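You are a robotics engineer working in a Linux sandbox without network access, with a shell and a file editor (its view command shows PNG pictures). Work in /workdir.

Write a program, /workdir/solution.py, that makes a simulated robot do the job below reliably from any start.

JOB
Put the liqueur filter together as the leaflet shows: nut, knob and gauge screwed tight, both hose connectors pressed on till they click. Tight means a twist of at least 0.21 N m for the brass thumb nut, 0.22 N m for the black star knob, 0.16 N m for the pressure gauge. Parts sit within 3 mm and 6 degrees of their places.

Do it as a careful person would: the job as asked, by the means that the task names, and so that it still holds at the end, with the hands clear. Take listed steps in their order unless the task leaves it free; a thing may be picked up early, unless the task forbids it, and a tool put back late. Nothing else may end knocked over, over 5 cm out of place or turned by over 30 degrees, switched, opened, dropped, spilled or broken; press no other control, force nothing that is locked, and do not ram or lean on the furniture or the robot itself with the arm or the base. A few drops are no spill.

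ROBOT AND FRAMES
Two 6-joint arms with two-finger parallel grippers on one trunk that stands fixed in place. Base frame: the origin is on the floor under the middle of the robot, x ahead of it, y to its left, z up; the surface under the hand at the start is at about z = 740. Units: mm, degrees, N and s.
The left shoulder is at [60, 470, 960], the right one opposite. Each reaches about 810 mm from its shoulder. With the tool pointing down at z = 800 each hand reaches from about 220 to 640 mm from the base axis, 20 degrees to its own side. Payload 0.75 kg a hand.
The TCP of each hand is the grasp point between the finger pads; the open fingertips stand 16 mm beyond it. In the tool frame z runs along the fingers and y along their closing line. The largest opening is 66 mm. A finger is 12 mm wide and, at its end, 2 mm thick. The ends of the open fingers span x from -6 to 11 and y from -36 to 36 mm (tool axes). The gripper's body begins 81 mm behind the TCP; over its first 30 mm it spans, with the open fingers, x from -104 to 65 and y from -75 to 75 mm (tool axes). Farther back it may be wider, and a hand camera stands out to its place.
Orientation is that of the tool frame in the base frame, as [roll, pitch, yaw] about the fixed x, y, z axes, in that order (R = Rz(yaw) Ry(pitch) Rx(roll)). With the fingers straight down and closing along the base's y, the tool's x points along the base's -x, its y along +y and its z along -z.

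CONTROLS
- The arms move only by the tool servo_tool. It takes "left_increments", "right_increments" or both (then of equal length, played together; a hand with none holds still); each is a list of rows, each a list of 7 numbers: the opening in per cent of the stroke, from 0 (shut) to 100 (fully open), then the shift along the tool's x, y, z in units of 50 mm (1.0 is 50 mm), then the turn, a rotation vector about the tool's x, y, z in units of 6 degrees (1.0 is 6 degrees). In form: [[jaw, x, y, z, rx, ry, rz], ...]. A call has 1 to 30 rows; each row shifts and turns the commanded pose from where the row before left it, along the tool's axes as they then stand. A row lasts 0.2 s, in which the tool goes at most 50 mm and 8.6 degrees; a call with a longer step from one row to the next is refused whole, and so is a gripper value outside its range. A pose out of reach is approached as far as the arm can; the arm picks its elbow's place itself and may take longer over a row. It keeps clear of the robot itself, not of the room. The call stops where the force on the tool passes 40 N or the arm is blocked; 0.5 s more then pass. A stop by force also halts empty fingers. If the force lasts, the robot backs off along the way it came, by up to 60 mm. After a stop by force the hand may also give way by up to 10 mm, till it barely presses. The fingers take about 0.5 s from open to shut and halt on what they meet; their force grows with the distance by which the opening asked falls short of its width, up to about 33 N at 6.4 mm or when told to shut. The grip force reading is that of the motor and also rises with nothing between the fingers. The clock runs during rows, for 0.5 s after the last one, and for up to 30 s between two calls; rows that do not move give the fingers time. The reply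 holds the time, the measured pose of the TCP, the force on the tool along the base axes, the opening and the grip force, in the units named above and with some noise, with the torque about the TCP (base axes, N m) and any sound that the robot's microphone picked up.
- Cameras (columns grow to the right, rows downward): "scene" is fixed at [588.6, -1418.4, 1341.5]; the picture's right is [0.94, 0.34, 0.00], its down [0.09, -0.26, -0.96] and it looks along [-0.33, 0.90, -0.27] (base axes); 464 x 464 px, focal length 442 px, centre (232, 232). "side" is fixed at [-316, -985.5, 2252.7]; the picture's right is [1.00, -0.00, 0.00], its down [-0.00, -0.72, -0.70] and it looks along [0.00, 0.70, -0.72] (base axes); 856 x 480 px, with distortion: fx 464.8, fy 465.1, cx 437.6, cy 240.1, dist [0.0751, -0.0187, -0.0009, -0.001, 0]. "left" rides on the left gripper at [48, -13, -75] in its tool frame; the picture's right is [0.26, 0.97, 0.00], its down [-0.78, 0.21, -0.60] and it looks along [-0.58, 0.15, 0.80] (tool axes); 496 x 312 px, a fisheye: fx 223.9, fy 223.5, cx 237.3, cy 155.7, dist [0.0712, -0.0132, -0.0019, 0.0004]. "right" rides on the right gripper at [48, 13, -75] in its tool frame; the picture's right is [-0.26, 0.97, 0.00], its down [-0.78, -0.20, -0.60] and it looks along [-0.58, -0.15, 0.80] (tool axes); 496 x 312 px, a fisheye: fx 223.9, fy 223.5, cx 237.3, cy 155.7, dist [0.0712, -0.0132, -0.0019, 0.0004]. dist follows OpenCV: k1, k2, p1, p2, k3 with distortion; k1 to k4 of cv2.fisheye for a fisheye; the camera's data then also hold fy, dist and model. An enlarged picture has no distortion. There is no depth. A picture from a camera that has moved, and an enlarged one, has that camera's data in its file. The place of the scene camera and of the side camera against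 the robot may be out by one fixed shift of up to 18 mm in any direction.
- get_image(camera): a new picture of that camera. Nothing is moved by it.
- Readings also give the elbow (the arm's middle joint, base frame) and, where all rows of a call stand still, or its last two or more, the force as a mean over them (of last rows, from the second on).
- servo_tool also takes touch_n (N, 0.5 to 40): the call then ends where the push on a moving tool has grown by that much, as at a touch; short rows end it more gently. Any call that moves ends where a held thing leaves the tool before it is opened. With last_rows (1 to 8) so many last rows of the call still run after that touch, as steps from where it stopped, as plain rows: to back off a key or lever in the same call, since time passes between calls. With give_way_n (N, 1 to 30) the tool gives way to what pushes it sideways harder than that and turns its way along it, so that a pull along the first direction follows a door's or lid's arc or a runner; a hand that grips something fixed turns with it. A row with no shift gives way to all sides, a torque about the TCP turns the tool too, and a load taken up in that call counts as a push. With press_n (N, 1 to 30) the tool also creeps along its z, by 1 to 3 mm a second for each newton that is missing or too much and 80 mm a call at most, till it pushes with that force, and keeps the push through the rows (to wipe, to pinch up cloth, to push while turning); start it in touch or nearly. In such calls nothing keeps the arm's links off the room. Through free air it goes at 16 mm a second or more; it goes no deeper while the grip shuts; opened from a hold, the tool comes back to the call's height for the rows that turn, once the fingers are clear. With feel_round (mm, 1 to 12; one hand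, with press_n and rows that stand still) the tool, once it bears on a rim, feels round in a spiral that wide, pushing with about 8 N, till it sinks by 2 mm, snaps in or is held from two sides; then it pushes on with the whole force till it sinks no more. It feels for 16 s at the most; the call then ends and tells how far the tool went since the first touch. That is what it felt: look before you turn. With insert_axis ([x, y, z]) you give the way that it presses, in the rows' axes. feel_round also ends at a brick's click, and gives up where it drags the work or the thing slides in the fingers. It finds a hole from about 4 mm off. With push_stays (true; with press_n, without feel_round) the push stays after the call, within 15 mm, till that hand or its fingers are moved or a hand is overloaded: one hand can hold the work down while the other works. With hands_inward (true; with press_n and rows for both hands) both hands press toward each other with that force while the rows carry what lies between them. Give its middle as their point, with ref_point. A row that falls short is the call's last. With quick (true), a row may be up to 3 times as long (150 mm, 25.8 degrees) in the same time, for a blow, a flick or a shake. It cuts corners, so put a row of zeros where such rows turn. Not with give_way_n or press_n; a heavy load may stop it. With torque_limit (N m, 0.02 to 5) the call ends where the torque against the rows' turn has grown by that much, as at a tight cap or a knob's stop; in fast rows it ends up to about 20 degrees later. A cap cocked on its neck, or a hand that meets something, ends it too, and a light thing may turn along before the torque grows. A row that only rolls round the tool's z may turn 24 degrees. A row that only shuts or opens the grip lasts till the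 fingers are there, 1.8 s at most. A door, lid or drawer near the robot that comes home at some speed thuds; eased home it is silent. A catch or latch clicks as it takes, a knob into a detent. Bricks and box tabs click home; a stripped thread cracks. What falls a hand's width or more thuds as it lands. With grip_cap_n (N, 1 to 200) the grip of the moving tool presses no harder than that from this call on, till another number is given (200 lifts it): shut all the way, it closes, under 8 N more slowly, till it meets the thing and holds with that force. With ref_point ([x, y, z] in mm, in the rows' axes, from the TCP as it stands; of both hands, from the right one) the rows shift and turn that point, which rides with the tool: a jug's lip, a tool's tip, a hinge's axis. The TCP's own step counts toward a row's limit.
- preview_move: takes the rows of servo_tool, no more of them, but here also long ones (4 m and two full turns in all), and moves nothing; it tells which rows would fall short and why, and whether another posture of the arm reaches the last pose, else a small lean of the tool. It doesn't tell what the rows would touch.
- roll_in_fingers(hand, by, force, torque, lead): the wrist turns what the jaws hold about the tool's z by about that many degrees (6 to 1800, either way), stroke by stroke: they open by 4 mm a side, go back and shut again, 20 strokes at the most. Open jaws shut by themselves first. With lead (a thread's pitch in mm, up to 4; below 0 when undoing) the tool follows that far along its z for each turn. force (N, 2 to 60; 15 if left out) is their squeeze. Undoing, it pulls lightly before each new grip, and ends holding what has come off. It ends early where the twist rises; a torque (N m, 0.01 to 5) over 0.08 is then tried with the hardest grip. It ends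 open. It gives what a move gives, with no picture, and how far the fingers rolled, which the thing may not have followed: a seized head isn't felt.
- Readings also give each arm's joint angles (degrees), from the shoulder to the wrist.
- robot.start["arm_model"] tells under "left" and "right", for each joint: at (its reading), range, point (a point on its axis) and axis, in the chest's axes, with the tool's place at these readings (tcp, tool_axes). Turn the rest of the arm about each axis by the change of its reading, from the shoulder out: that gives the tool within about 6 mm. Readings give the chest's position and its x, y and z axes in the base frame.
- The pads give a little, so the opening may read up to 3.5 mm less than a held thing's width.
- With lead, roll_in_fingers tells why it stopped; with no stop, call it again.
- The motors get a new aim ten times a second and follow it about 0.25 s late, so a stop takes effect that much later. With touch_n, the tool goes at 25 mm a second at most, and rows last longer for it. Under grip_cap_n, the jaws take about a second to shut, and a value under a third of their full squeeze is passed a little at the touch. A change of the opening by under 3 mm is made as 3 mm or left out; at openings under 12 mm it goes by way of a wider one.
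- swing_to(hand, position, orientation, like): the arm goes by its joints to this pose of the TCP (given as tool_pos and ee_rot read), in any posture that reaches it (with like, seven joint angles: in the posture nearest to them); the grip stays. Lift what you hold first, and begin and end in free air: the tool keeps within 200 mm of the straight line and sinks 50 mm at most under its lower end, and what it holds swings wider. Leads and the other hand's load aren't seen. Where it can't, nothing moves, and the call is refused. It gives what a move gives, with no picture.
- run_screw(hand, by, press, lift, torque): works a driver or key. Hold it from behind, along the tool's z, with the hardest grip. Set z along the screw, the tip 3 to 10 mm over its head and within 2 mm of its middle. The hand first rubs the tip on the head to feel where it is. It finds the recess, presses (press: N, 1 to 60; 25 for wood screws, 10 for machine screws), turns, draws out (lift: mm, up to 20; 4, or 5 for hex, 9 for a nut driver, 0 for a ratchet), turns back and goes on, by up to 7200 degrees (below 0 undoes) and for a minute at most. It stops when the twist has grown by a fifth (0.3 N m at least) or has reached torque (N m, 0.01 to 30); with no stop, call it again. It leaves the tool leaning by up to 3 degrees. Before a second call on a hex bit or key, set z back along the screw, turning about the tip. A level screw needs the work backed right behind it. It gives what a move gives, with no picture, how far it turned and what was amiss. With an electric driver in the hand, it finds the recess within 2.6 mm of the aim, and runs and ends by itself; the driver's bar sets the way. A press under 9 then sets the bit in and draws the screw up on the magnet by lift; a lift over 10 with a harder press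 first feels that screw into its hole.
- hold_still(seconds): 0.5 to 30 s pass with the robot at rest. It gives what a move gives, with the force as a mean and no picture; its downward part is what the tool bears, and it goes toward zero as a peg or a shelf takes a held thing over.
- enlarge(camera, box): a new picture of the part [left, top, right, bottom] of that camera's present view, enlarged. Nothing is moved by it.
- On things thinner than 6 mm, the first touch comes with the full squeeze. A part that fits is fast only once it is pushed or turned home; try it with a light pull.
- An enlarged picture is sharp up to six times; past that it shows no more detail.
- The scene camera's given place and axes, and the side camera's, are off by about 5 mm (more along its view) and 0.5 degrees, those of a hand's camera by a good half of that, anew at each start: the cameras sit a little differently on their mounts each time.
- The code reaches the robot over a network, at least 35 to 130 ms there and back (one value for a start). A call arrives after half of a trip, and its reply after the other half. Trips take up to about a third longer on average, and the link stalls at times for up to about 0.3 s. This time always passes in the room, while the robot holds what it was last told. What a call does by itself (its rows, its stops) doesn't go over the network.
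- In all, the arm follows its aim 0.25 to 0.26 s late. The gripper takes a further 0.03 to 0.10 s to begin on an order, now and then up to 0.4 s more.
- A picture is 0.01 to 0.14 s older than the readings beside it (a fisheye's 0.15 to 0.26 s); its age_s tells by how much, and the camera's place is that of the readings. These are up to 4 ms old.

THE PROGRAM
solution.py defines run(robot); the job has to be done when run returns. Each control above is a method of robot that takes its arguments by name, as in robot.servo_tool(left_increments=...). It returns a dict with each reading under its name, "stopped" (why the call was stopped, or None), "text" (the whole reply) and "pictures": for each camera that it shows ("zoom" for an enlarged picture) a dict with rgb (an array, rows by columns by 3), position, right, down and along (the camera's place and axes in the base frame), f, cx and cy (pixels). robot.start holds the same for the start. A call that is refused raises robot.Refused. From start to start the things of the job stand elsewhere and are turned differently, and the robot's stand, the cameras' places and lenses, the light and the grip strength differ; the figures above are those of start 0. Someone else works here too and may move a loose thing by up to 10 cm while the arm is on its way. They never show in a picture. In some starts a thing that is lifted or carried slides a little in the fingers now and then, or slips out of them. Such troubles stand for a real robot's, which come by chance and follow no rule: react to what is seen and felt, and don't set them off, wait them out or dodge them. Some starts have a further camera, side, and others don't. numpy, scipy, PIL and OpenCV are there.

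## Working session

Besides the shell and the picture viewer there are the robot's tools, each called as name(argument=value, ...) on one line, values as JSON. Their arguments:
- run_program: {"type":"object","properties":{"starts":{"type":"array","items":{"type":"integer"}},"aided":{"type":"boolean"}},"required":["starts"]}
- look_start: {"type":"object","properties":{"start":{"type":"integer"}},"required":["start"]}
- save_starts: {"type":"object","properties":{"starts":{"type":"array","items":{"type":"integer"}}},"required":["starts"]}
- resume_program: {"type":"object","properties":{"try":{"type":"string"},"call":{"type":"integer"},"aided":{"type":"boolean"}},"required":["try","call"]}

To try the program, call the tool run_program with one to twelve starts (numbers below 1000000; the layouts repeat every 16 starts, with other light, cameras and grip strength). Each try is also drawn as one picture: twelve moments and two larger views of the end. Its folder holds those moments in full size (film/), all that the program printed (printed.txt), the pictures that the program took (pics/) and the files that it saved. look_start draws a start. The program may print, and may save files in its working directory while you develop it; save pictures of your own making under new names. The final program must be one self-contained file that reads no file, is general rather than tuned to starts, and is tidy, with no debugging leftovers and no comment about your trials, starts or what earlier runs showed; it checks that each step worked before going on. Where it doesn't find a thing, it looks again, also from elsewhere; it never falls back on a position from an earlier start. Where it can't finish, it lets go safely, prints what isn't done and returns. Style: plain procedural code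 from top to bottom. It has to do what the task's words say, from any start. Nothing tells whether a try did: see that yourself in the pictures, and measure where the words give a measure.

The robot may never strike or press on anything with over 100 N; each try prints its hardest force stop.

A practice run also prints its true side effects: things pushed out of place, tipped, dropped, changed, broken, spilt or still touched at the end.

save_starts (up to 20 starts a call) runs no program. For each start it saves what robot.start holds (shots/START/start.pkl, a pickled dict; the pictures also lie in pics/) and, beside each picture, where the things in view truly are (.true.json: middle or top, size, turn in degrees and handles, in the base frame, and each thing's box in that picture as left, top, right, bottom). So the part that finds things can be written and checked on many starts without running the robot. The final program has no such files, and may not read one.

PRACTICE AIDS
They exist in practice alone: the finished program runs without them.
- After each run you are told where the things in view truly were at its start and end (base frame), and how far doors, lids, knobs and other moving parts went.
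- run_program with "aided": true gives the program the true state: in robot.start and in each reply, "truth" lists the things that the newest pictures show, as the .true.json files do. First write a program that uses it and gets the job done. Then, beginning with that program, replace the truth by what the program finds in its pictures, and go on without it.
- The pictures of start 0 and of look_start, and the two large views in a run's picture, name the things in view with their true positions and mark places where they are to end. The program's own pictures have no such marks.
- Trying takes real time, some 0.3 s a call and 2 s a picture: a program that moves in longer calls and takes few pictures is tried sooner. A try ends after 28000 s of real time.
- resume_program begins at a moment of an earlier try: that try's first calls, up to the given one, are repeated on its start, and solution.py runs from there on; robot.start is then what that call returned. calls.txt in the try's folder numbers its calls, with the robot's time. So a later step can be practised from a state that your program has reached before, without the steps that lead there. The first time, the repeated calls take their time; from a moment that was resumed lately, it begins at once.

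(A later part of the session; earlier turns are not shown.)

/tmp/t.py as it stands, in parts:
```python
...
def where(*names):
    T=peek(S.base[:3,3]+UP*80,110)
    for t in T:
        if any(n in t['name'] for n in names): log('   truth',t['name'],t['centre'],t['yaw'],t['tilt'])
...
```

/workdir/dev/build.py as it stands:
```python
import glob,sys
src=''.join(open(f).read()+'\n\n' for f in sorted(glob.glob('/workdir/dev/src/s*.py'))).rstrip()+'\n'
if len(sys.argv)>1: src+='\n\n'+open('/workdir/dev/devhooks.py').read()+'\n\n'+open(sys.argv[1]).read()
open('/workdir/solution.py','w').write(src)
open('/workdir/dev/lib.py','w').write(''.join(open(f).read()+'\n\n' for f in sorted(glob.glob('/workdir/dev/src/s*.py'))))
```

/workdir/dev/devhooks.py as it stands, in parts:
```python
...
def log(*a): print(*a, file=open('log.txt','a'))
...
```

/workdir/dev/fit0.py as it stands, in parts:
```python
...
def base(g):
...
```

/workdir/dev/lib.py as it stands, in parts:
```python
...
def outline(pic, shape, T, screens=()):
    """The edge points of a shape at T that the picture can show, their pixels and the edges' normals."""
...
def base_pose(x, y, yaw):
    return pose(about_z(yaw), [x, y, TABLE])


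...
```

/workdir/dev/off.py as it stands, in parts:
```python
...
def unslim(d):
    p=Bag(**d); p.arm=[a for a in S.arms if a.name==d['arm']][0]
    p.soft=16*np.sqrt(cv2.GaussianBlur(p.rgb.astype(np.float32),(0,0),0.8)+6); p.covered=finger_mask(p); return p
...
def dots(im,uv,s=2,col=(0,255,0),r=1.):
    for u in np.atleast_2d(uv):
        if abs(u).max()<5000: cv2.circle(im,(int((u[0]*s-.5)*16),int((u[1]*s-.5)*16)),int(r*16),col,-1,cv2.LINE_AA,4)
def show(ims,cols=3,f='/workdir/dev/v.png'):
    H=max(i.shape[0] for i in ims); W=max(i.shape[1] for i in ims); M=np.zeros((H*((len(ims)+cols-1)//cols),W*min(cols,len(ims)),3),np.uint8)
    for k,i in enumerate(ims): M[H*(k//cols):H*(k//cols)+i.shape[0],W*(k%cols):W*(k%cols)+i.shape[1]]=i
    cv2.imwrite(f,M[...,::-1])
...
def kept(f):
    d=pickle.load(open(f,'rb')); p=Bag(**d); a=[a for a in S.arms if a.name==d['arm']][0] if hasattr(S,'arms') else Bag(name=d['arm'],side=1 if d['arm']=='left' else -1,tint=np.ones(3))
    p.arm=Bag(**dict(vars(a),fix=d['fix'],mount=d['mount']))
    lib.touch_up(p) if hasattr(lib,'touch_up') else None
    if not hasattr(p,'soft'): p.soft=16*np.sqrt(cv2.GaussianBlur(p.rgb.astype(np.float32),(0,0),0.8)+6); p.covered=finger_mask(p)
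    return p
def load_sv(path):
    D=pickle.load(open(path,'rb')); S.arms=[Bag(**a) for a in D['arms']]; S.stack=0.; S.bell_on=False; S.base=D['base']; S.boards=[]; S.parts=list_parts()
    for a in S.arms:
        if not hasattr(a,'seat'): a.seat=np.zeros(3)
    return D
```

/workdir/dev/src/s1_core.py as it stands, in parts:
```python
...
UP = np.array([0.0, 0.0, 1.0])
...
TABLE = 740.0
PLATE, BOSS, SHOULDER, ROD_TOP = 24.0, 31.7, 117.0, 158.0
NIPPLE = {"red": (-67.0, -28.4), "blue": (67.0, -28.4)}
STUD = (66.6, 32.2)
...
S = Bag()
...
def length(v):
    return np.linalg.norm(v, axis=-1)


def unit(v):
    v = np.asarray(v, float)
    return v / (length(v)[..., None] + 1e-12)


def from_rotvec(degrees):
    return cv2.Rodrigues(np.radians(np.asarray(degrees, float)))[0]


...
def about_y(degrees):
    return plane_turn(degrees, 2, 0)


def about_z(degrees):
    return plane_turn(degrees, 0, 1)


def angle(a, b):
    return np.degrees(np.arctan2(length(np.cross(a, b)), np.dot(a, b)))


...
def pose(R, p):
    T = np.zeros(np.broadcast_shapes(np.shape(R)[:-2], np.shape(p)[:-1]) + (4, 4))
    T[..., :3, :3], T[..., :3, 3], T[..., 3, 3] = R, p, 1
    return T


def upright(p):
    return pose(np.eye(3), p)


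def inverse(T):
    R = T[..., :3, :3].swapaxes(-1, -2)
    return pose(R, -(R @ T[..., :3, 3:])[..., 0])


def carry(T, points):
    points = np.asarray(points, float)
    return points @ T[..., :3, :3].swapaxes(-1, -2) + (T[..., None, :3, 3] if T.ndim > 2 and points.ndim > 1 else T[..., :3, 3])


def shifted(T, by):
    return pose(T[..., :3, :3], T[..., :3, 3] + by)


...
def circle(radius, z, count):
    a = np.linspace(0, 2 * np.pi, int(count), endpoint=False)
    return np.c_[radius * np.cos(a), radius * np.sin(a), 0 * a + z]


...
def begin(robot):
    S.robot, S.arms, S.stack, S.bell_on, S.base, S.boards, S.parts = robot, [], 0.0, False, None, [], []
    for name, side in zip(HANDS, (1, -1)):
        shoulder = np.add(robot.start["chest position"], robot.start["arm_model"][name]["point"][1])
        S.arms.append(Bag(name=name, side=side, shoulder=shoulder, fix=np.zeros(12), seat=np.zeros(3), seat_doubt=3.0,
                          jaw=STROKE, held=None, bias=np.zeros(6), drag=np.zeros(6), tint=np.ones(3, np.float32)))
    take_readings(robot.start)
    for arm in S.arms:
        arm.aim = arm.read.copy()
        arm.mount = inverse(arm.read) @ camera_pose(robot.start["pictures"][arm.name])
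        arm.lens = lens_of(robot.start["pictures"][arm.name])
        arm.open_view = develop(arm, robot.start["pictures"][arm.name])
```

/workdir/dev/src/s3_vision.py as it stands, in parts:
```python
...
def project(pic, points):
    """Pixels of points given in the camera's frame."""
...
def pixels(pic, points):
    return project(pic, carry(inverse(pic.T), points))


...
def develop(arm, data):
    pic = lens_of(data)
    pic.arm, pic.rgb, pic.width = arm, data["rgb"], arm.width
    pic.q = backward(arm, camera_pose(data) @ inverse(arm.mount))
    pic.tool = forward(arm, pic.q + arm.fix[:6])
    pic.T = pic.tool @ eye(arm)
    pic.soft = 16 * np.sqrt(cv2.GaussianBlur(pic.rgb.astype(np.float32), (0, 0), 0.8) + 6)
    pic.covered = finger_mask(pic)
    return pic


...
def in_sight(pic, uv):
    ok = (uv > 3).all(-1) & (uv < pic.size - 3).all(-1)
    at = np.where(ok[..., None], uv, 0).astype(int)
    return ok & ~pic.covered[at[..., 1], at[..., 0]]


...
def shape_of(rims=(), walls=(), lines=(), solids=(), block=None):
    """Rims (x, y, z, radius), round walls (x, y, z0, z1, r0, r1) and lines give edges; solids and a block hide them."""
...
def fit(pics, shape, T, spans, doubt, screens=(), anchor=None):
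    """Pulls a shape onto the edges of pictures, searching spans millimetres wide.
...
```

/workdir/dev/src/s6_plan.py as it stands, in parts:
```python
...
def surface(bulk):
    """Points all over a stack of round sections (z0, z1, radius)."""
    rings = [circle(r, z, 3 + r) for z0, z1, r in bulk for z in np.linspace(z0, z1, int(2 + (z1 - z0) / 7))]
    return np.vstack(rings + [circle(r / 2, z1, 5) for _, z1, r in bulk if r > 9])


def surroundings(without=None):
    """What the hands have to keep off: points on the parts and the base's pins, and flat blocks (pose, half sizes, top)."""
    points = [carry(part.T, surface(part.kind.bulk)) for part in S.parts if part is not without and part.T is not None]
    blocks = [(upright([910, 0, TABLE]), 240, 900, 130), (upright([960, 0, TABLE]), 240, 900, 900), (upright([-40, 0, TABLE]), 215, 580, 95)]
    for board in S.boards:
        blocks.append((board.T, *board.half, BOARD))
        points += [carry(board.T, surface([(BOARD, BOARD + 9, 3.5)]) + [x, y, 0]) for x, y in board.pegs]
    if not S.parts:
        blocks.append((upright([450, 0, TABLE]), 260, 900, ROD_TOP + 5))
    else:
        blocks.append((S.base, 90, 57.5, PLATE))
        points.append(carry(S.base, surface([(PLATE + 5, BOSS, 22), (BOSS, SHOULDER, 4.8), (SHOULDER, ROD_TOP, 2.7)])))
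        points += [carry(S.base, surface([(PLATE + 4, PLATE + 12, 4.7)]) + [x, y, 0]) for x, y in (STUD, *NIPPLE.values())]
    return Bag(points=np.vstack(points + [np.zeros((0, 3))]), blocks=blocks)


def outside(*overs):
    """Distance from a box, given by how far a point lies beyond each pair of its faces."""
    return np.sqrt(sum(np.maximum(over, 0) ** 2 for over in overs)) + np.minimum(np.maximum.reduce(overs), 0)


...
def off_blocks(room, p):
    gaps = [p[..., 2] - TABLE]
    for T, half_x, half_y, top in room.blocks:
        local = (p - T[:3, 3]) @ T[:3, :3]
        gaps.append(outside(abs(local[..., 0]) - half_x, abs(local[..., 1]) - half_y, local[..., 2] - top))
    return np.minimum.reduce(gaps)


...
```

```bash
cd /workdir; cat > dev/src/s5_parts.py <<'E'
# ---------------------------------------------------------------- the loose parts

BOARD, LOOK, LET_GO = 9.0, 65.0, 9.0
BOARDS = [((125, 120), []), ((125, 85), [(x, y) for x in (-82, 82) for y in (-40, 40)])]


def lathe(rims, walls, solids):
    """A round part's edges: rims (z, radius), walls (z0, z1, r0, r1) and solids (z0, z1, radius)."""
    return shape_of([(0, 0, *rim) for rim in rims], [(0, 0, *wall) for wall in walls], (), [(0, 0, *s) for s in solids])


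def knob_shape():
    shape = lathe((), (), [(5.7, 18.0, 17.4), (18.0, 21.0, 14.7)])
    lobes = 1 + 0.05 * np.cos(np.radians(36 * np.arange(60)))
    rims = [circle(r * lobes, z, 60) for z, r in ((5.7, 18.3), (18.0, 18.3), (21.0, 15.5))]
    shape.points = np.vstack(rims)
    shape.tangents = np.vstack([unit(np.roll(rim, -1, 0) - np.roll(rim, 1, 0)) for rim in rims])
    return shape


def washer_skin(height, inner, outer):
    faces = [(z, inner + share * (outer - inner), facing, None) for z, facing in ((height, 90), (0, -90)) for share in (0.3, 0.75)]
    return faces + [(height / 2, outer, 0, None)]


# bulk: round sections (z0, z1, radius). skin: rings (z, radius, upward slant of the normal, colour if not the part's own).
# signs: patches of colour that give it away (colour, height over the table, radius, z in the part).
# holds: (z, width, offset from the axis, steepest lean, cost). drop: least and most by which it is let go above its place.
RING = Bag(name="ring", shape=lathe([(7.5, 30), (8, 24.4), (0.5, 24)], [], []), bulk=[(0, 8, 30)],
           skin=washer_skin(8, 24, 30), signs=[(None, 12, 30, 4)], two_sided=True, drop=(7, 7),
           holds=[(z, 6, side * 27, 50, cost) for z, cost in ((6.5, 0), (8.0, 0.5), (9.5, 2)) for side in (1, -1)])
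DISC = Bag(name="disc", shape=lathe([(9.8, 21.9), (0.3, 21.9), (10, 6.4)], [(1, 9, 22, 22)], [(0, 9.8, 21.8)]), bulk=[(0, 10, 22)],
           skin=washer_skin(10, 6.4, 22), signs=[(None, 15, 22, 7)], two_sided=True, drop=(2, 70),
           holds=[(6.5, 44, 0, 50, 0), (8.0, 44, 0, 50, 0.5), (9.5, 44, 0, 50, 2)])
NUT = Bag(name="nut", shape=lathe([(13, 15.7), (13, 6.4), (0.7, 16)], [(1, 12, 16, 16)], [(0, 12.8, 15.7)]), bulk=[(0, 13, 16)],
          skin=washer_skin(13, 6.4, 16), signs=[(None, 17, 16, 9)], two_sided=True, drop=(4, 4),
          holds=[(7.5, 32, 0, 50, 0), (10.0, 32, 0, 50, 0.5)])
BELL = Bag(name="bell", shape=lathe([(111, 14), (111, 3.5), (96, 14), (90.7, 28.7), (0, 28.6)], [(96, 111, 14, 14), (0, 90, 28.6, 28.6)],
                                    [(90, 111, 14), (0, 92.5, 28.5)]), bulk=[(0, 92, 28.6), (92, 111, 14)],
           skin=[(111, 10, 90, "steel"), (107, 14, 0, "steel"), (100, 14, 0, "steel"), (94, 19, 75, "steel"), (92, 26, 60, "steel")]
           + [(z, 28.6, 0, "glass") for z in (8, 30, 55, 78)],
           signs=[("steel", 104, 28, 96), ("glass", 34, 32, 45)], two_sided=False, drop=(0, 0),
           holds=[(103.0, 28, 0, 30, 0), (105.5, 28, 0, 60, 0.5)])
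KNOB = Bag(name="knob", shape=knob_shape(), bulk=[(0, 6, 13), (6, 21, 19)],
           skin=[(21, 6, 90, None), (21, 14, 80, None), (16, 18, 0, None), (8, 18, 0, None), (5.7, 16, -90, None), (0, 8, -90, "brass")],
           signs=[(None, 22, 18, 14)], two_sided=False, drop=(4, 4), holds=[(12.0, 35.5, 0, 50, 0), (15.0, 35.5, 0, 50, 0.5)])
GAUGE = Bag(name="gauge", shape=lathe([(32, 18.1), (31.2, 19.8), (15.4, 20), (0, 10)], [(15.4, 30, 20, 20), (0, 15, 10, 10)],
                                      [(15.4, 31.2, 19.9), (0, 15.4, 10)]), bulk=[(0, 15, 10), (15, 32, 20)],
            skin=[(32, 6, 90, "white"), (32, 12, 90, "white"), (28, 20, 0, "steel"), (19, 20, 0, "steel"), (15.4, 17, -90, "steel"),
                  (3, 10, -25, "brass"), (9, 10, -35, "brass")],
            signs=[("white", 36, 19, 30), ("brass", 24, 10, 6)], two_sided=False, drop=(4, 4),
            holds=[(23.0, 40, 0, 60, 0), (27.0, 40, 0, 60, 0.5)])
PLUG = Bag(name="plug", shape=lathe([(0, 10.9), (0, 7.1), (22, 8), (45, 4.0), (45, 2.9)],
                                    [(0, 19, 10.9, 10.9), (19, 22, 10.9, 8), (24, 31, 5.3, 4.1), (31, 38, 5.3, 4.1), (38, 45, 5.3, 4.1)],
                                    [(0, 19, 10.9), (19, 22, 8), (22, 45, 4.1)]), bulk=[(0, 20, 11), (20, 45, 5)],
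           skin=[(2, 10.9, 0, None), (10, 10.9, 0, None), (17, 10.9, 0, None), (21, 8.5, 60, None)] + [(z, 4, 0, "steel") for z in (28, 35, 42)],
           signs=[(None, 18, 12, 10)], two_sided=False, drop=(0, 0), holds=[(9.0, 22, 0, 65, 0), (13.0, 22, 0, 65, 0.5)])


def list_parts():
    """The parts in the leaflet's order, each with its place on the base and the height from which it goes on."""
    rows = [("red seal ring", RING, "coral", (0, 0, PLATE), ROD_TOP + 12)]
    for k, colour in enumerate(("sky", "brown", "sky", "yellow", "sky", "white", "sky")):
        name = "blue spacer disc" if colour == "sky" else colour + " filter pad"
        rows.append((name, DISC, colour, (0, 0, BOSS + 10 * k), ROD_TOP + 12))
    rows += [("brass thumb nut", NUT, "brass", (0, 0, BOSS + 70), ROD_TOP + 12),
             ("clear filter bell", BELL, "steel", (0, 0, PLATE + 8), ROD_TOP + 12),
             ("black star knob", KNOB, "black", (0, 0, PLATE + 119), ROD_TOP + 12),
             ("pressure gauge", GAUGE, "white", (*STUD, PLATE), PLATE + 35)]
    rows += [(colour + " hose connector", PLUG, colour, (*NIPPLE[colour], PLATE), PLATE + 35) for colour in NIPPLE]
    return [Bag(name=name, kind=kind, colour=colour, place=np.array(place, float), hover=hover, T=None, fitted=False)
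            for name, kind, colour, place, hover in rows]
E
cat > dev/src/s7_find.py <<'E'
# ---------------------------------------------------------------- finding things

# Middle and spread of log(red / green) and log(green / blue), then the range of log(green).
COLOURS = {"sky": (-0.61, -0.47, 0.2, 0.12, 3.5, 6), "blue": (-0.6, -0.75, 0.3, 0.22, 2.5, 6), "red": (1.1, 0.05, 0.35, 0.12, 2.5, 6),
           "coral": (0.8, 0.21, 0.22, 0.1, 3, 6), "brown": (0.315, 0.35, 0.035, 0.06, 3.5, 4.9), "yellow": (0.14, 0.64, 0.06, 0.1, 4, 6),
           "brass": (0.22, 0.9, 0.12, 0.2, 3.3, 6), "white": (0.01, 0.015, 0.055, 0.07, 4.85, 6), "steel": (0.01, 0, 0.07, 0.1, 4, 6),
           "black": (0, -0.03, 0.12, 0.15, 0, 4.35), "glass": (0.01, 0.15, 0.065, 0.1, 3.8, 5.1),
           "board": (0.12, 0.26, 0.045, 0.07, 4.4, 6), "table": (0.23, 0.35, 0.055, 0.08, 3.8, 6)}
CELL = 4.0
GRID = np.stack(np.meshgrid(np.arange(170, 780, CELL), np.arange(-680, 680, CELL), TABLE, indexing="ij"), -1)[:, :, 0]


def likeness(tone, colour):
    u, v, u_spread, v_spread, dark, bright = np.float32(colour).T
    lit = np.clip(1 + np.minimum(tone[..., 2] - dark, bright - tone[..., 2]) / 0.2, 0, 1)
    return lit * np.exp(-0.5 * (((tone[..., 0] - u) / u_spread) ** 2 + ((tone[..., 1] - v) / v_spread) ** 2))


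def tones_at(pic, points):
    """The colours that a picture shows at some points, and whether it shows them at all."""
    if pic.tone is None:
        r, g, b = np.log(cv2.GaussianBlur(pic.rgb.astype(np.float32), (0, 0), 0.9) / pic.arm.tint + 6).transpose(2, 0, 1)
        pic.tone = np.dstack([r - g, g - b, g])
    uv = pixels(pic, points)
    seen = in_sight(pic, uv)
    at = np.where(seen[..., None], uv, 0).astype(int)
    return pic.tone[at[..., 1], at[..., 0]], seen


def colour_map(pics, colours, height):
    """How much of the colours the pictures show over each cell of the table, and how well they see the cell."""
    total, weights, points = 0, 0, GRID + height * UP
    for pic in pics:
        tone, seen = tones_at(pic, points)
        weight = seen * unit(pic.T[:3, 3] - points)[..., 2] ** 5
        total, weights = total + weight * sum(likeness(tone, COLOURS[colour]) for colour in colours), weights + weight
    return np.float32(total / (weights + 0.02)), weights


def colour_fit(pics, part, poses):
    """For each pose: how far the part's colours show where they should, less how far they show beside it."""
    z, r, slant, colours = zip(*part.kind.skin)
    points = np.vstack([circle(radius, level, 12) @ about_z(11 * k) for k, (level, radius) in enumerate(zip(z, r))])
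    slant = np.radians(np.repeat(slant, 12))[:, None]
    normals = unit(points * [1, 1, 0]) * np.cos(slant) + UP * np.sin(slant)
    colours = np.repeat([COLOURS[colour or part.colour] for colour in colours], 12, 0)
    wall = slant[:, 0] == 0
    points, normals, colours = (np.vstack([a, a[wall] + b]) for a, b in ((points, 4 * normals[wall]), (normals, 0), (colours, 0)))
    on = np.arange(len(points)) < len(wall)
    world, sums = carry(poses, points), 0
    for pic in pics:
        facing = (unit(carry(inverse(poses), pic.T[:3, 3])[:, None] - points) * normals).sum(-1)
        tone, seen = tones_at(pic, world)
        weight = seen * np.where(on, np.clip(2.5 * facing - 0.2, 0, 1), abs(facing) < 0.4)
        match = weight * likeness(tone, colours)
        sums = sums + np.array([match @ on, weight @ on, match @ ~on, weight @ ~on])
    return sums[0] / (sums[1] + 2) - 0.6 * (sums[2] + 0.3) / (sums[3] + 2)


def rested(part, poses):
    """The poses, raised or lowered till the part touches the table, a board or the base."""
    points = carry(poses, np.vstack([circle(r, z, 12) for z0, z1, r in part.kind.bulk for z in (z0, z1)]))
    floor = np.full(points.shape[:-1], TABLE)
    for T, half_x, half_y, top in flat_blocks():
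        local = abs(carry(inverse(T), points))
        floor[(local[..., 0] < half_x - 2) & (local[..., 1] < half_y - 2)] = TABLE + top
    return shifted(poses, (floor - points[..., 2]).max(-1)[:, None] * UP)


def middle_of(part, T=None):
    return carry(part.T if T is None else T, [0, 0, part.kind.bulk[-1][1] / 2])


def best_views(pics, part, T, count):
    points = carry(T, surface(part.kind.bulk))
    worth = [in_sight(pic, pixels(pic, points)).mean() ** 2 * unit(pic.T[:3, 3] - points.mean(0))[2] ** 3 for pic in pics]
    return [pics[k] for k in np.argsort(worth)[::-1][:count] if worth[k] > max(0.03, 0.2 * max(worth))]


def poses_at(pics, part, seed, anchor):
    """A few different poses near a seed that suit the colours in the pictures."""
    rng = np.random.default_rng(0)
    tilts = np.r_[np.zeros(30), rng.uniform(5, 35, 90), np.full(100, 90), rng.uniform(75, 105, 60), rng.uniform(150, 180, 20)]
    R = about_z(rng.uniform(0, 360, 300)) @ about_y(tilts)
    poses = rested(part, pose(R, seed + rng.normal(0, 4, (300, 3)) - anchor * R[..., 2]))
    scores, kept = colour_fit(pics, part, poses), []
    for k in np.argsort(-scores):
        if len(kept) < 4 and all(poses[k, :3, 2] @ T[:3, 2] < 0.96 for T in kept):
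            kept.append(poses[k])
    kept = np.array(kept)
    for spread in (4, 3, 2.5, 2, 1.5, 1):
        turn, shift = rng.normal(0, spread, (2, 30, 3)) * (np.arange(30) > 0)[:, None] * (rng.random((2, 30, 1)) < 0.7)
        R = Rotation.from_rotvec(2 * turn, degrees=True).as_matrix() @ kept[:, None, :3, :3]
        trials = rested(part, pose(R, carry(kept, [0, 0, anchor])[:, None] + shift - anchor * R[..., 2]).reshape(-1, 4, 4))
        scores = colour_fit(pics, part, trials).reshape(len(kept), -1)
        kept, best = trials[30 * np.arange(len(kept)) + scores.argmax(1)], scores.max(1)
    return kept[best > max(0.25, best.max() - 0.2)]


def fit_part(pics, part, T, spans, doubt):
    """Fits a part to edges; its merit also takes in the colours."""
    centre = upright([0, 0, part.kind.bulk[-1][1] / 2])
    if part.kind.two_sided and T[2, 2] < 0:
        T = T @ centre @ pose(about_y(180), 0) @ inverse(centre)
    spins = (0, 20, 40) if part.kind is KNOB else (0,)
    seen = max((fit(pics, part.kind.shape, T @ pose(about_z(spin), 0), spans, doubt) for spin in spins), key=lambda seen: seen.score)
    seen.colour = float(colour_fit(pics, part, seen.T[None])[0])
    seen.merit = seen.score * max(seen.colour, 0) * min(1, seen.count / 30)
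    return seen


def search(pics, part, near=None, seeds=4):
    """The places where the pictures show such a part, the best first."""
    found = []
    for colour, height, radius, anchor in part.kind.signs:
        share, _ = colour_map(pics, [colour or part.colour], height)
        far = CELL * length(np.indices((31, 31)).T - 15.0)
        inside, beside = far < radius + 1, (far > radius + 4) & (far < radius + 16)
        response = cv2.filter2D(share, -1, inside / inside.sum() - beside / beside.sum())
        if near is not None:
            response *= length(GRID[..., :2] - near[:2]) < 150
        for _ in range(seeds):
            seed = GRID.reshape(-1, 3)[response.argmax()]
            if response.max() < 0.08:
                break
            response *= length(GRID - seed) > radius + 12
            views = best_views(pics, part, upright(seed + (height - anchor) * UP), 3)
            fits = [fit_part(views, part, T, (4, 3, 2, 1.5), (8, 8, 8, 5, 5, 3)) for T in poses_at(views, part, seed, anchor)] if views else []
            if fits:
                found.append(max(fits, key=lambda seen: seen.merit))
    return sorted(found, key=lambda seen: -seen.merit)


def cover(pics, points):
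    """Blots a known thing out of the pictures."""
    for pic in pics:
        local = carry(inverse(pic.T), points)
        if local[:, 2].min() > 10:
            hull = cv2.convexHull(np.clip(project(pic, local), -3000, 3000).astype(np.int32))
            pic.covered = cv2.fillConvexPoly(pic.covered.astype(np.uint8), hull, 1) > 0


def cover_part(pics, part):
    for section in part.kind.bulk:
        cover(pics, carry(part.T, surface([section])))


def cover_known(pics, without=None):
    cover(pics, carry(S.base, surface([(PLATE, ROD_TOP, 6)])))
    for x, y in NIPPLE.values():
        cover(pics, carry(S.base, circle(16, PLATE, 16) + [x, y, 0]))
    for part in S.parts:
        if part is not without and part.T is not None:
            cover_part(pics, part)


def find_boards(pics):
    """The two boards, by their paler wood and then by their edges."""
    S.boards = []
    pale = colour_map(pics, ["board"], BOARD)[0] - colour_map(pics, ["table"], BOARD)[0]
    for (half_x, half_y), pegs in BOARDS:
        best, offsets = None, CELL * (np.indices((91, 91)).transpose(1, 2, 0) - 45.0)
        for yaw in range(-88, 90, 4):
            local = abs(offsets @ about_z(yaw)[:2, :2])
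            kernel = (local[..., 0] < half_x) & (local[..., 1] < half_y)
            response = cv2.filter2D(pale, -1, kernel / kernel.sum(), borderType=cv2.BORDER_CONSTANT)
            if best is None or response.max() > best[0]:
                best = response.max(), pose(about_z(yaw), GRID.reshape(-1, 3)[response.argmax()])
        if best[0] > 0.15:
            corners = [(x * half_x, y * half_y, BOARD) for x, y in ((-1, -1), (1, -1), (1, 1), (-1, 1))]
            shape = shape_of(lines=[(corners[k - 1], corners[k]) for k in range(4)])
            views = sorted(pics, key=lambda pic: length(pic.T[:3, 3] - best[1][:3, 3]))[:8]
            T = fit(views, shape, best[1], (8, 6, 4, 3, 2), (0.01, 0.01, 4, 8, 8, 0.01)).T
            S.boards.append(Bag(T=T, half=(half_x, half_y), pegs=pegs))
            local = abs(carry(inverse(T), GRID))
            pale[(local[..., 0] < half_x) & (local[..., 1] < half_y)] = -1


def map_table(pics):
    """Where the table is bare, and how far back it is before the leaflet and other things begin."""
    cover(pics, carry(S.base, [[x, y, z] for x in (-92, 92) for y in (-60, 60) for z in (0, PLATE)]))
    wood, weights = colour_map(pics, ["table", "board"], 2)
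    S.bare = cv2.medianBlur(np.uint8((wood > 0.3) | (weights < 0.02) & (GRID[..., 0] > 330)), 5) > 0
    clutter = cv2.morphologyEx(np.uint8(~S.bare), cv2.MORPH_OPEN, np.ones((5, 5), np.uint8))
    clutter[(GRID[..., 0] < 540) | (abs(GRID[..., 1]) > 620)] = 0
    clutter[-8:] = 1
    _, labels = cv2.connectedComponents(clutter)
    near_edge = S.bare[GRID[:, 0, 0] < 400].mean(0) > 0.2
    back, y = np.where(near_edge, GRID[(labels == labels[-1, 0]).argmax(0), 0, 0], 750), GRID[0, :, 1]
    S.back = (back + abs(y[:, None] - y)).min(1)


def spot_parts(pics):
    """Looks for all parts whose places aren't known."""
    cover_known(pics)
    for kind in (BELL, PLUG, RING, KNOB, NUT, GAUGE, DISC):
        for colour in COLOURS:
            missing = [part for part in S.parts if part.kind is kind and part.colour == colour and part.T is None]
            for seen in search(pics, missing[0], seeds=len(missing) + 3) if missing else []:
                centre = middle_of(missing[0], seen.T) if missing else None
                if missing and seen.merit > 0.2 and all(length(middle_of(part) - centre) > 18 for part in S.parts if part.T is not None):
                    missing[0].T, missing[0].seen = seen.T, seen
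                    cover_part(pics, missing.pop(0))
E
python3 - <<'E'
p='/workdir/dev/src/s6_plan.py'; s=open(p).read()
a=s.index('def surroundings'); b=s.index('def outside')
s=s[:a]+'''def flat_blocks():
    """The boards and the base's plate, each as its pose, half length, half width and height."""
    return [(board.T, *board.half, BOARD) for board in S.boards] + ([] if S.base is None else [(S.base, 90, 57.5, PLATE)])


def surroundings(without=None):
    """What the hands have to keep off: points on the parts and on the pins and pegs, and blocks."""
    points = [carry(part.T, surface(part.kind.bulk)) for part in S.parts if part is not without and part.T is not None]
    points += [carry(board.T, surface([(BOARD, BOARD + 9, 3.5)]) + [x, y, 0]) for board in S.boards for x, y in board.pegs]
    blocks = flat_blocks() + [(upright([-40, 0, TABLE]), 215, 580, 95)]
    if any(part.T is None and part.kind is BELL for part in S.parts):
        blocks.append((upright([450, 0, TABLE]), 260, 900, ROD_TOP + 5))
    if S.base is not None:
        points.append(carry(S.base, surface([(PLATE + 5, BOSS, 22), (BOSS, SHOULDER, 4.8), (SHOULDER, ROD_TOP, 2.7)])))
        points += [carry(S.base, surface([(PLATE + 4, PLATE + 12, 4.7)]) + [x, y, 0]) for x, y in (STUD, *NIPPLE.values())]
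    return Bag(points=np.vstack(points + [np.zeros((0, 3))]), blocks=blocks)


'''+s[b:]
s=s.replace('''    gaps = [p[..., 2] - TABLE]
''','''    high, short = p[..., 2] - TABLE, np.interp(p[..., 1], GRID[0, :, 1], S.back) - 6 - p[..., 0]
    gaps = [high, outside(short, high - 92), np.maximum(short, 0.45 * high + 0.9 * short), 740 - p[..., 0]]
''')
open(p,'w').write(s)
p='/workdir/dev/src/s1_core.py'; s=open(p).read()
s=s.replace("S.robot, S.arms, S.stack, S.bell_on, S.base, S.boards, S.parts = robot, [], 0.0, False, None, [], []",
"S.robot, S.arms, S.stack, S.bell_on, S.base, S.boards, S.parts = robot, [], 0.0, False, None, [], list_parts()\n    S.back = np.full(GRID.shape[1], 610.0)")
open(p,'w').write(s)
p='/workdir/dev/src/s3_vision.py'; s=open(p).read()
s=s.replace('''pic.arm, pic.rgb, pic.width = arm, data["rgb"], arm.width''','''pic.arm, pic.rgb, pic.width, pic.tone = arm, data["rgb"], arm.width, None''')
open(p,'w').write(s)
p='/workdir/dev/off.py'; s=open(p).read()
s=s.replace("p=Bag(**d); p.arm=[a for","p=Bag(**d); p.tone=None; p.arm=[a for").replace("d=pickle.load(open(f,'rb')); p=Bag(**d);","d=pickle.load(open(f,'rb')); p=Bag(**d); p.tone=None;")
open(p,'w').write(s)
E
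python3 dev/build.py; cd dev; cat > c7.py <<'E'
from off import *
import glob,time
for n in sys.argv[1:] or [f[3:5] for f in sorted(glob.glob('sv/*.pkl'))]:
    D=load_sv(f'sv/{n}.pkl'); P=[unslim(d) for d in D['survey']]; t=time.time()
    B=[t for t in D['truth'].values() if t['name']=='filter base'][0]; M=S.base@inverse(base_pose(*B['centre'][:2],B['yaw']))
    find_boards(P); spot_parts(P); map_table(P); out=f'{n} {time.time()-t:.0f}s'
    for b in S.boards:
        tt=min([t for t in D['truth'].values() if 'board' in t['name']],key=lambda t:abs(t['centre'][1]-b.T[1,3])); out+=' B%s'%(b.T[:2,3]-carry(M,tt['centre'])[:2]).round().astype(int)
    for p in S.parts:
        if p.T is None: out+=f' {p.colour[:3]}:NONE'; continue
        tt=min([t for t in D['truth'].values() if t['name']==p.name],key=lambda t:length(t['centre']-middle_of(p)))
        e=middle_of(p)-carry(M,tt['centre']); et=angle(p.T[:3,2],UP)-tt.get('tilt',0)
        out+=f' {p.kind.name[0]}{p.colour[:2]}:{p.seen.merit*100:.0f}'+(f'({length(e[:2]):.0f},{e[2]:.0f},{et:.0f})' if length(e[:2])>4 or abs(e[2])>2 or abs(et)>3.5 else '')
    print(out,flush=True)
    pickle.dump((S.base,S.boards,[p.T for p in S.parts],S.bare,S.back),open(f'sv/w{n}.p','wb'))
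E
python3 c7.py
```

```text
16 5s B[-4  0] B[-1  1] rco:37(4,-1,-5) dsk:43 dbr:38(4,-1,3) dsk:38(4,-1,2) dye:57(5,-2,1) dsk:38(4,-2,3) dwh:37(4,0,2) dsk:36 nbr:45 bst:33(4,-1,1) kbl:32(2,-0,15) gwh:33(3,0,28) pre:36(1,-2,-0) pbl:35(1,-3,0)
17 5s B[-1  0] B[-1  2] rco:39 dsk:56 dbr:48 dsk:53 dye:48 dsk:43(1,1,4) dwh:49 dsk:42 nbr:42 bst:32 kbl:21(3,5,41) gwh:34(330,-0,-7) pre:29 pbl:24
18 6s B[-4 -1] B[-3 -1] rco:41(2,-2,1) dsk:46(2,-2,3) dbr:41(1,-3,1) dsk:45 dye:50(2,-2,1) dsk:38 dwh:32 dsk:23(2,-1,-4) bra:NONE bst:36 kbl:27(3,0,18) gwh:33(4,-1,33) pre:36(2,-3,0) pbl:39(3,-2,-2)
19 6s B[-1  1] B[1 0] rco:55 dsk:64 dbr:49 dsk:63 dye:61 dsk:59 dwh:66 dsk:59 nbr:68 bst:39 kbl:28(1,1,21) gwh:44 pre:40 pbl:34
20 6s B[1 0] B[-1  0] rco:56 dsk:64 dbr:51 dsk:60 dye:68 dsk:57 dwh:46 dsk:55 bra:NONE bst:21 kbl:25(1,0,12) gwh:29(4,-4,0) pre:33 pbl:37
21 7s B[-3  1] B[-1  1] rco:52 dsk:57 dbr:52 dsk:57 dye:48 dsk:50 dwh:45 dsk:50 nbr:55 bst:28 kbl:24(1,5,37) gwh:40(3,0,25) pre:29(1,-1,4) pbl:33
23 6s B[ 0 -2] B[-1  0] rco:53 dsk:54 dbr:51 dsk:52 dye:47 dsk:51 dwh:55 dsk:37(2,2,2) nbr:58 bst:33 kbl:22(2,5,31) gwh:31(3,-2,12) pre:34 pbl:36(1,-0,6)
24 6s B[-1  1] B[1 0] rco:34 dsk:55(1,-2,1) dbr:48 dsk:54(3,-4,2) dye:64(2,-3,1) dsk:41(2,-4,-0) dwh:55(2,-3,-0) dsk:32 nbr:48 bst:30 kbl:26(3,0,18) gwh:34(3,1,19) pre:33 pbl:41
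25 7s B[-4  0] B[0 0] rco:51 dsk:56 dbr:57(1,-2,0) dsk:52(2,-2,1) dye:60(2,-2,1) dsk:52 dwh:55 dsk:49 nbr:67 bst:53(511,-6,50) kbl:22(1,2,35) gwh:28(3,-1,22) pre:35(1,-2,1) pbl:50(1,-2,-1)
26 7s B[-3 -1] B[ 0 -1] rco:55 dsk:66 dbr:65 dsk:64(2,-3,-0) dye:68 dsk:61 dwh:60(4,-2,1) dsk:60(3,-2,1) nbr:60 bst:32(475,-3,33) kbl:45 whi:NONE pre:34(2,-2,0) pbl:31
28 6s B[-3  1] B[-2  0] rco:46(2,-2,1) dsk:52(2,-2,1) dbr:49(2,-2,1) dsk:48(3,-2,0) dye:56 dsk:39 dwh:47 dsk:29(3,-1,8) nbr:53 bst:40 kbl:22(1,6,45) gwh:37(2,0,14) pre:34 pbl:39(0,-2,0)
30 6s B[-1  0] B[-1  0] rco:55 dsk:63 dbr:47 dsk:59 dye:61 dsk:59 dwh:36(0,4,15) dsk:54 nbr:59 ste:NONE kbl:42 gwh:29(4,-1,29) pre:22(0,-2,3) pbl:34
31 7s B[0 1] B[-5  0] rco:45 dsk:56 dbr:51 dsk:51 dye:56 dsk:49 dwh:52 dsk:41 nbr:50 bst:26 bla:NONE gwh:26(5,4,35) pre:32(4,1,2) pbl:27(5,0,-4)
```

```bash
cd /workdir/dev; cat >> off.py <<'E'
def crop(p,T,part,size=230,r=42,col=(0,255,0),gain=1.):
    c=middle_of(part,T); r=max(r,part.kind.bulk[-1][1]*.65); uv=pixels(p,c); h=r*p.f/carry(inverse(p.T),c)[2]; s=size/(2*h)
    M=np.array([[s,0,-(uv[0]-h)*s+(s-1)/2],[0,s,-(uv[1]-h)*s+(s-1)/2]]); im=cv2.warpAffine(np.clip(p.rgb*gain,0,255).astype(np.uint8),M,(size,size),flags=cv2.INTER_CUBIC)
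    if col: dots(im,(outline(p,part.kind.shape,T)[1]-uv+h)*s,1,col,.8)
    return im
def true_pose(D,part,k=0):
    B=[t for t in D['truth'].values() if t['name']=='filter base'][0]; M=S.base@inverse(base_pose(*B['centre'][:2],B['yaw']))
    t=[t for t in D['truth'].values() if t['name']==part.name][k]
    return upright(carry(M,t['centre'])-UP*part.kind.bulk[-1][1]/2),t.get('tilt',0)
E
cat > c8.py <<'E'
from off import *
ims=[]
for a in sys.argv[1:]:
    n,k=a.split(':'); D=load_sv(f'sv/{n}.pkl'); P=[unslim(d) for d in D['survey']]; find_boards(P); part=S.parts[int(k)]
    T,tilt=true_pose(D,part); V=best_views(P,part,T,3)
    F=search(P,part); near=[f for f in F if length(middle_of(part,f.T)-middle_of(part,T))<25]
    t=fit_part(V,part,T,(4,3,2,1.5),(.1,.1,8,5,5,1))
    print(a,'tilt',tilt,'truth-start',round(t.score,2),round(t.colour,2),'|',[(int(length(middle_of(part,f.T)-middle_of(part,T))),int(angle(f.T[:3,2],UP)),round(f.score,2),round(f.colour,2)) for f in F[:4]])
    for p in (V*3)[:3]: ims.append(crop(p,near[0].T if near else t.T,part,col=(0,255,0) if near else (255,0,255),gain=1.3))
show(ims,6)
E
python3 c8.py 17:10 21:10 31:10 19:10 16:11 30:11 17:11 26:11 18:8 20:8 25:9 26:9 30:9 20:9
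```

```text
17:10 tilt 0 truth-start 0.57 0.67 | [(6, 41, 0.26, 0.8), (393, 70, 0.36, 0.37), (455, 71, 0.25, 0.54), (652, 24, 0.21, 0.38)]
21:10 tilt 0 truth-start 0.67 0.75 | [(5, 37, 0.29, 0.82), (335, 21, 0.31, 0.39), (972, 44, 0.13, 0.3), (979, 44, 0.11, 0.2)]
31:10 tilt 0 truth-start 0.24 0.53 | [(9, 39, 0.27, 0.72), (310, 96, 0.36, 0.4), (1075, 12, 0.1, 0.63), (973, 37, 0.17, 0.31)]
19:10 tilt 0 truth-start 0.58 0.73 | [(1, 20, 0.37, 0.74), (372, 88, 0.23, 0.62), (439, 13, 0.23, 0.58), (397, 61, 0.24, 0.53)]
16:11 tilt 0 truth-start 0.61 0.74 | [(2, 28, 0.38, 0.87), (268, 84, 0.34, 0.88), (219, 30, 0.28, 0.64), (531, 64, 0.31, 0.57)]
30:11 tilt 0 truth-start 0.62 0.76 | [(3, 28, 0.34, 0.88), (624, 76, 0.32, 0.78), (509, 20, 0.27, 0.58), (153, 166, 0.25, 0.46)]
17:11 tilt 92 truth-start 0.13 0.28 | [(330, 84, 0.38, 0.9), (477, 38, 0.26, 0.85), (497, 35, 0.35, 0.55), (558, 87, 0.25, 0.61)]
26:11 tilt 0 truth-start 0.45 0.4 | [(343, 100, 0.22, 0.84), (578, 61, 0.25, 0.75), (468, 17, 0.26, 0.63), (447, 102, 0.3, 0.44)]
18:8 tilt 22 truth-start 0.25 0.58 | [(6, 82, 0.24, 0.74), (572, 77, 0.35, 0.23), (464, 84, 0.26, 0.29)]
20:8 tilt 0 truth-start 0.67 0.62 | [(9, 88, 0.22, 0.65), (568, 45, 0.41, 0.25), (470, 70, 0.25, 0.28)]
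25:9 tilt 0 truth-start 0.51 0.57 | [(511, 49, 0.92, 0.58), (539, 42, 0.61, 0.59), (1, 1, 0.42, 0.57), (346, 10, 0.22, 0.5)]
26:9 tilt 0 truth-start 0.48 0.58 | [(474, 33, 0.49, 0.65), (0, 0, 0.48, 0.58), (248, 117, 0.24, 0.54), (171, 92, 0.23, 0.4)]
30:9 tilt 90 truth-start 0.13 0.24 | [(23, 100, 0.26, 0.51), (660, 92, 0.29, 0.41), (36, 33, 0.21, 0.53), (207, 28, 0.16, 0.56)]
20:9 tilt 90 truth-start 0.12 0.03 | [(4, 92, 0.39, 0.53), (254, 20, 0.19, 0.6), (312, 15, 0.23, 0.48), (244, 103, 0.23, 0.5)]
```

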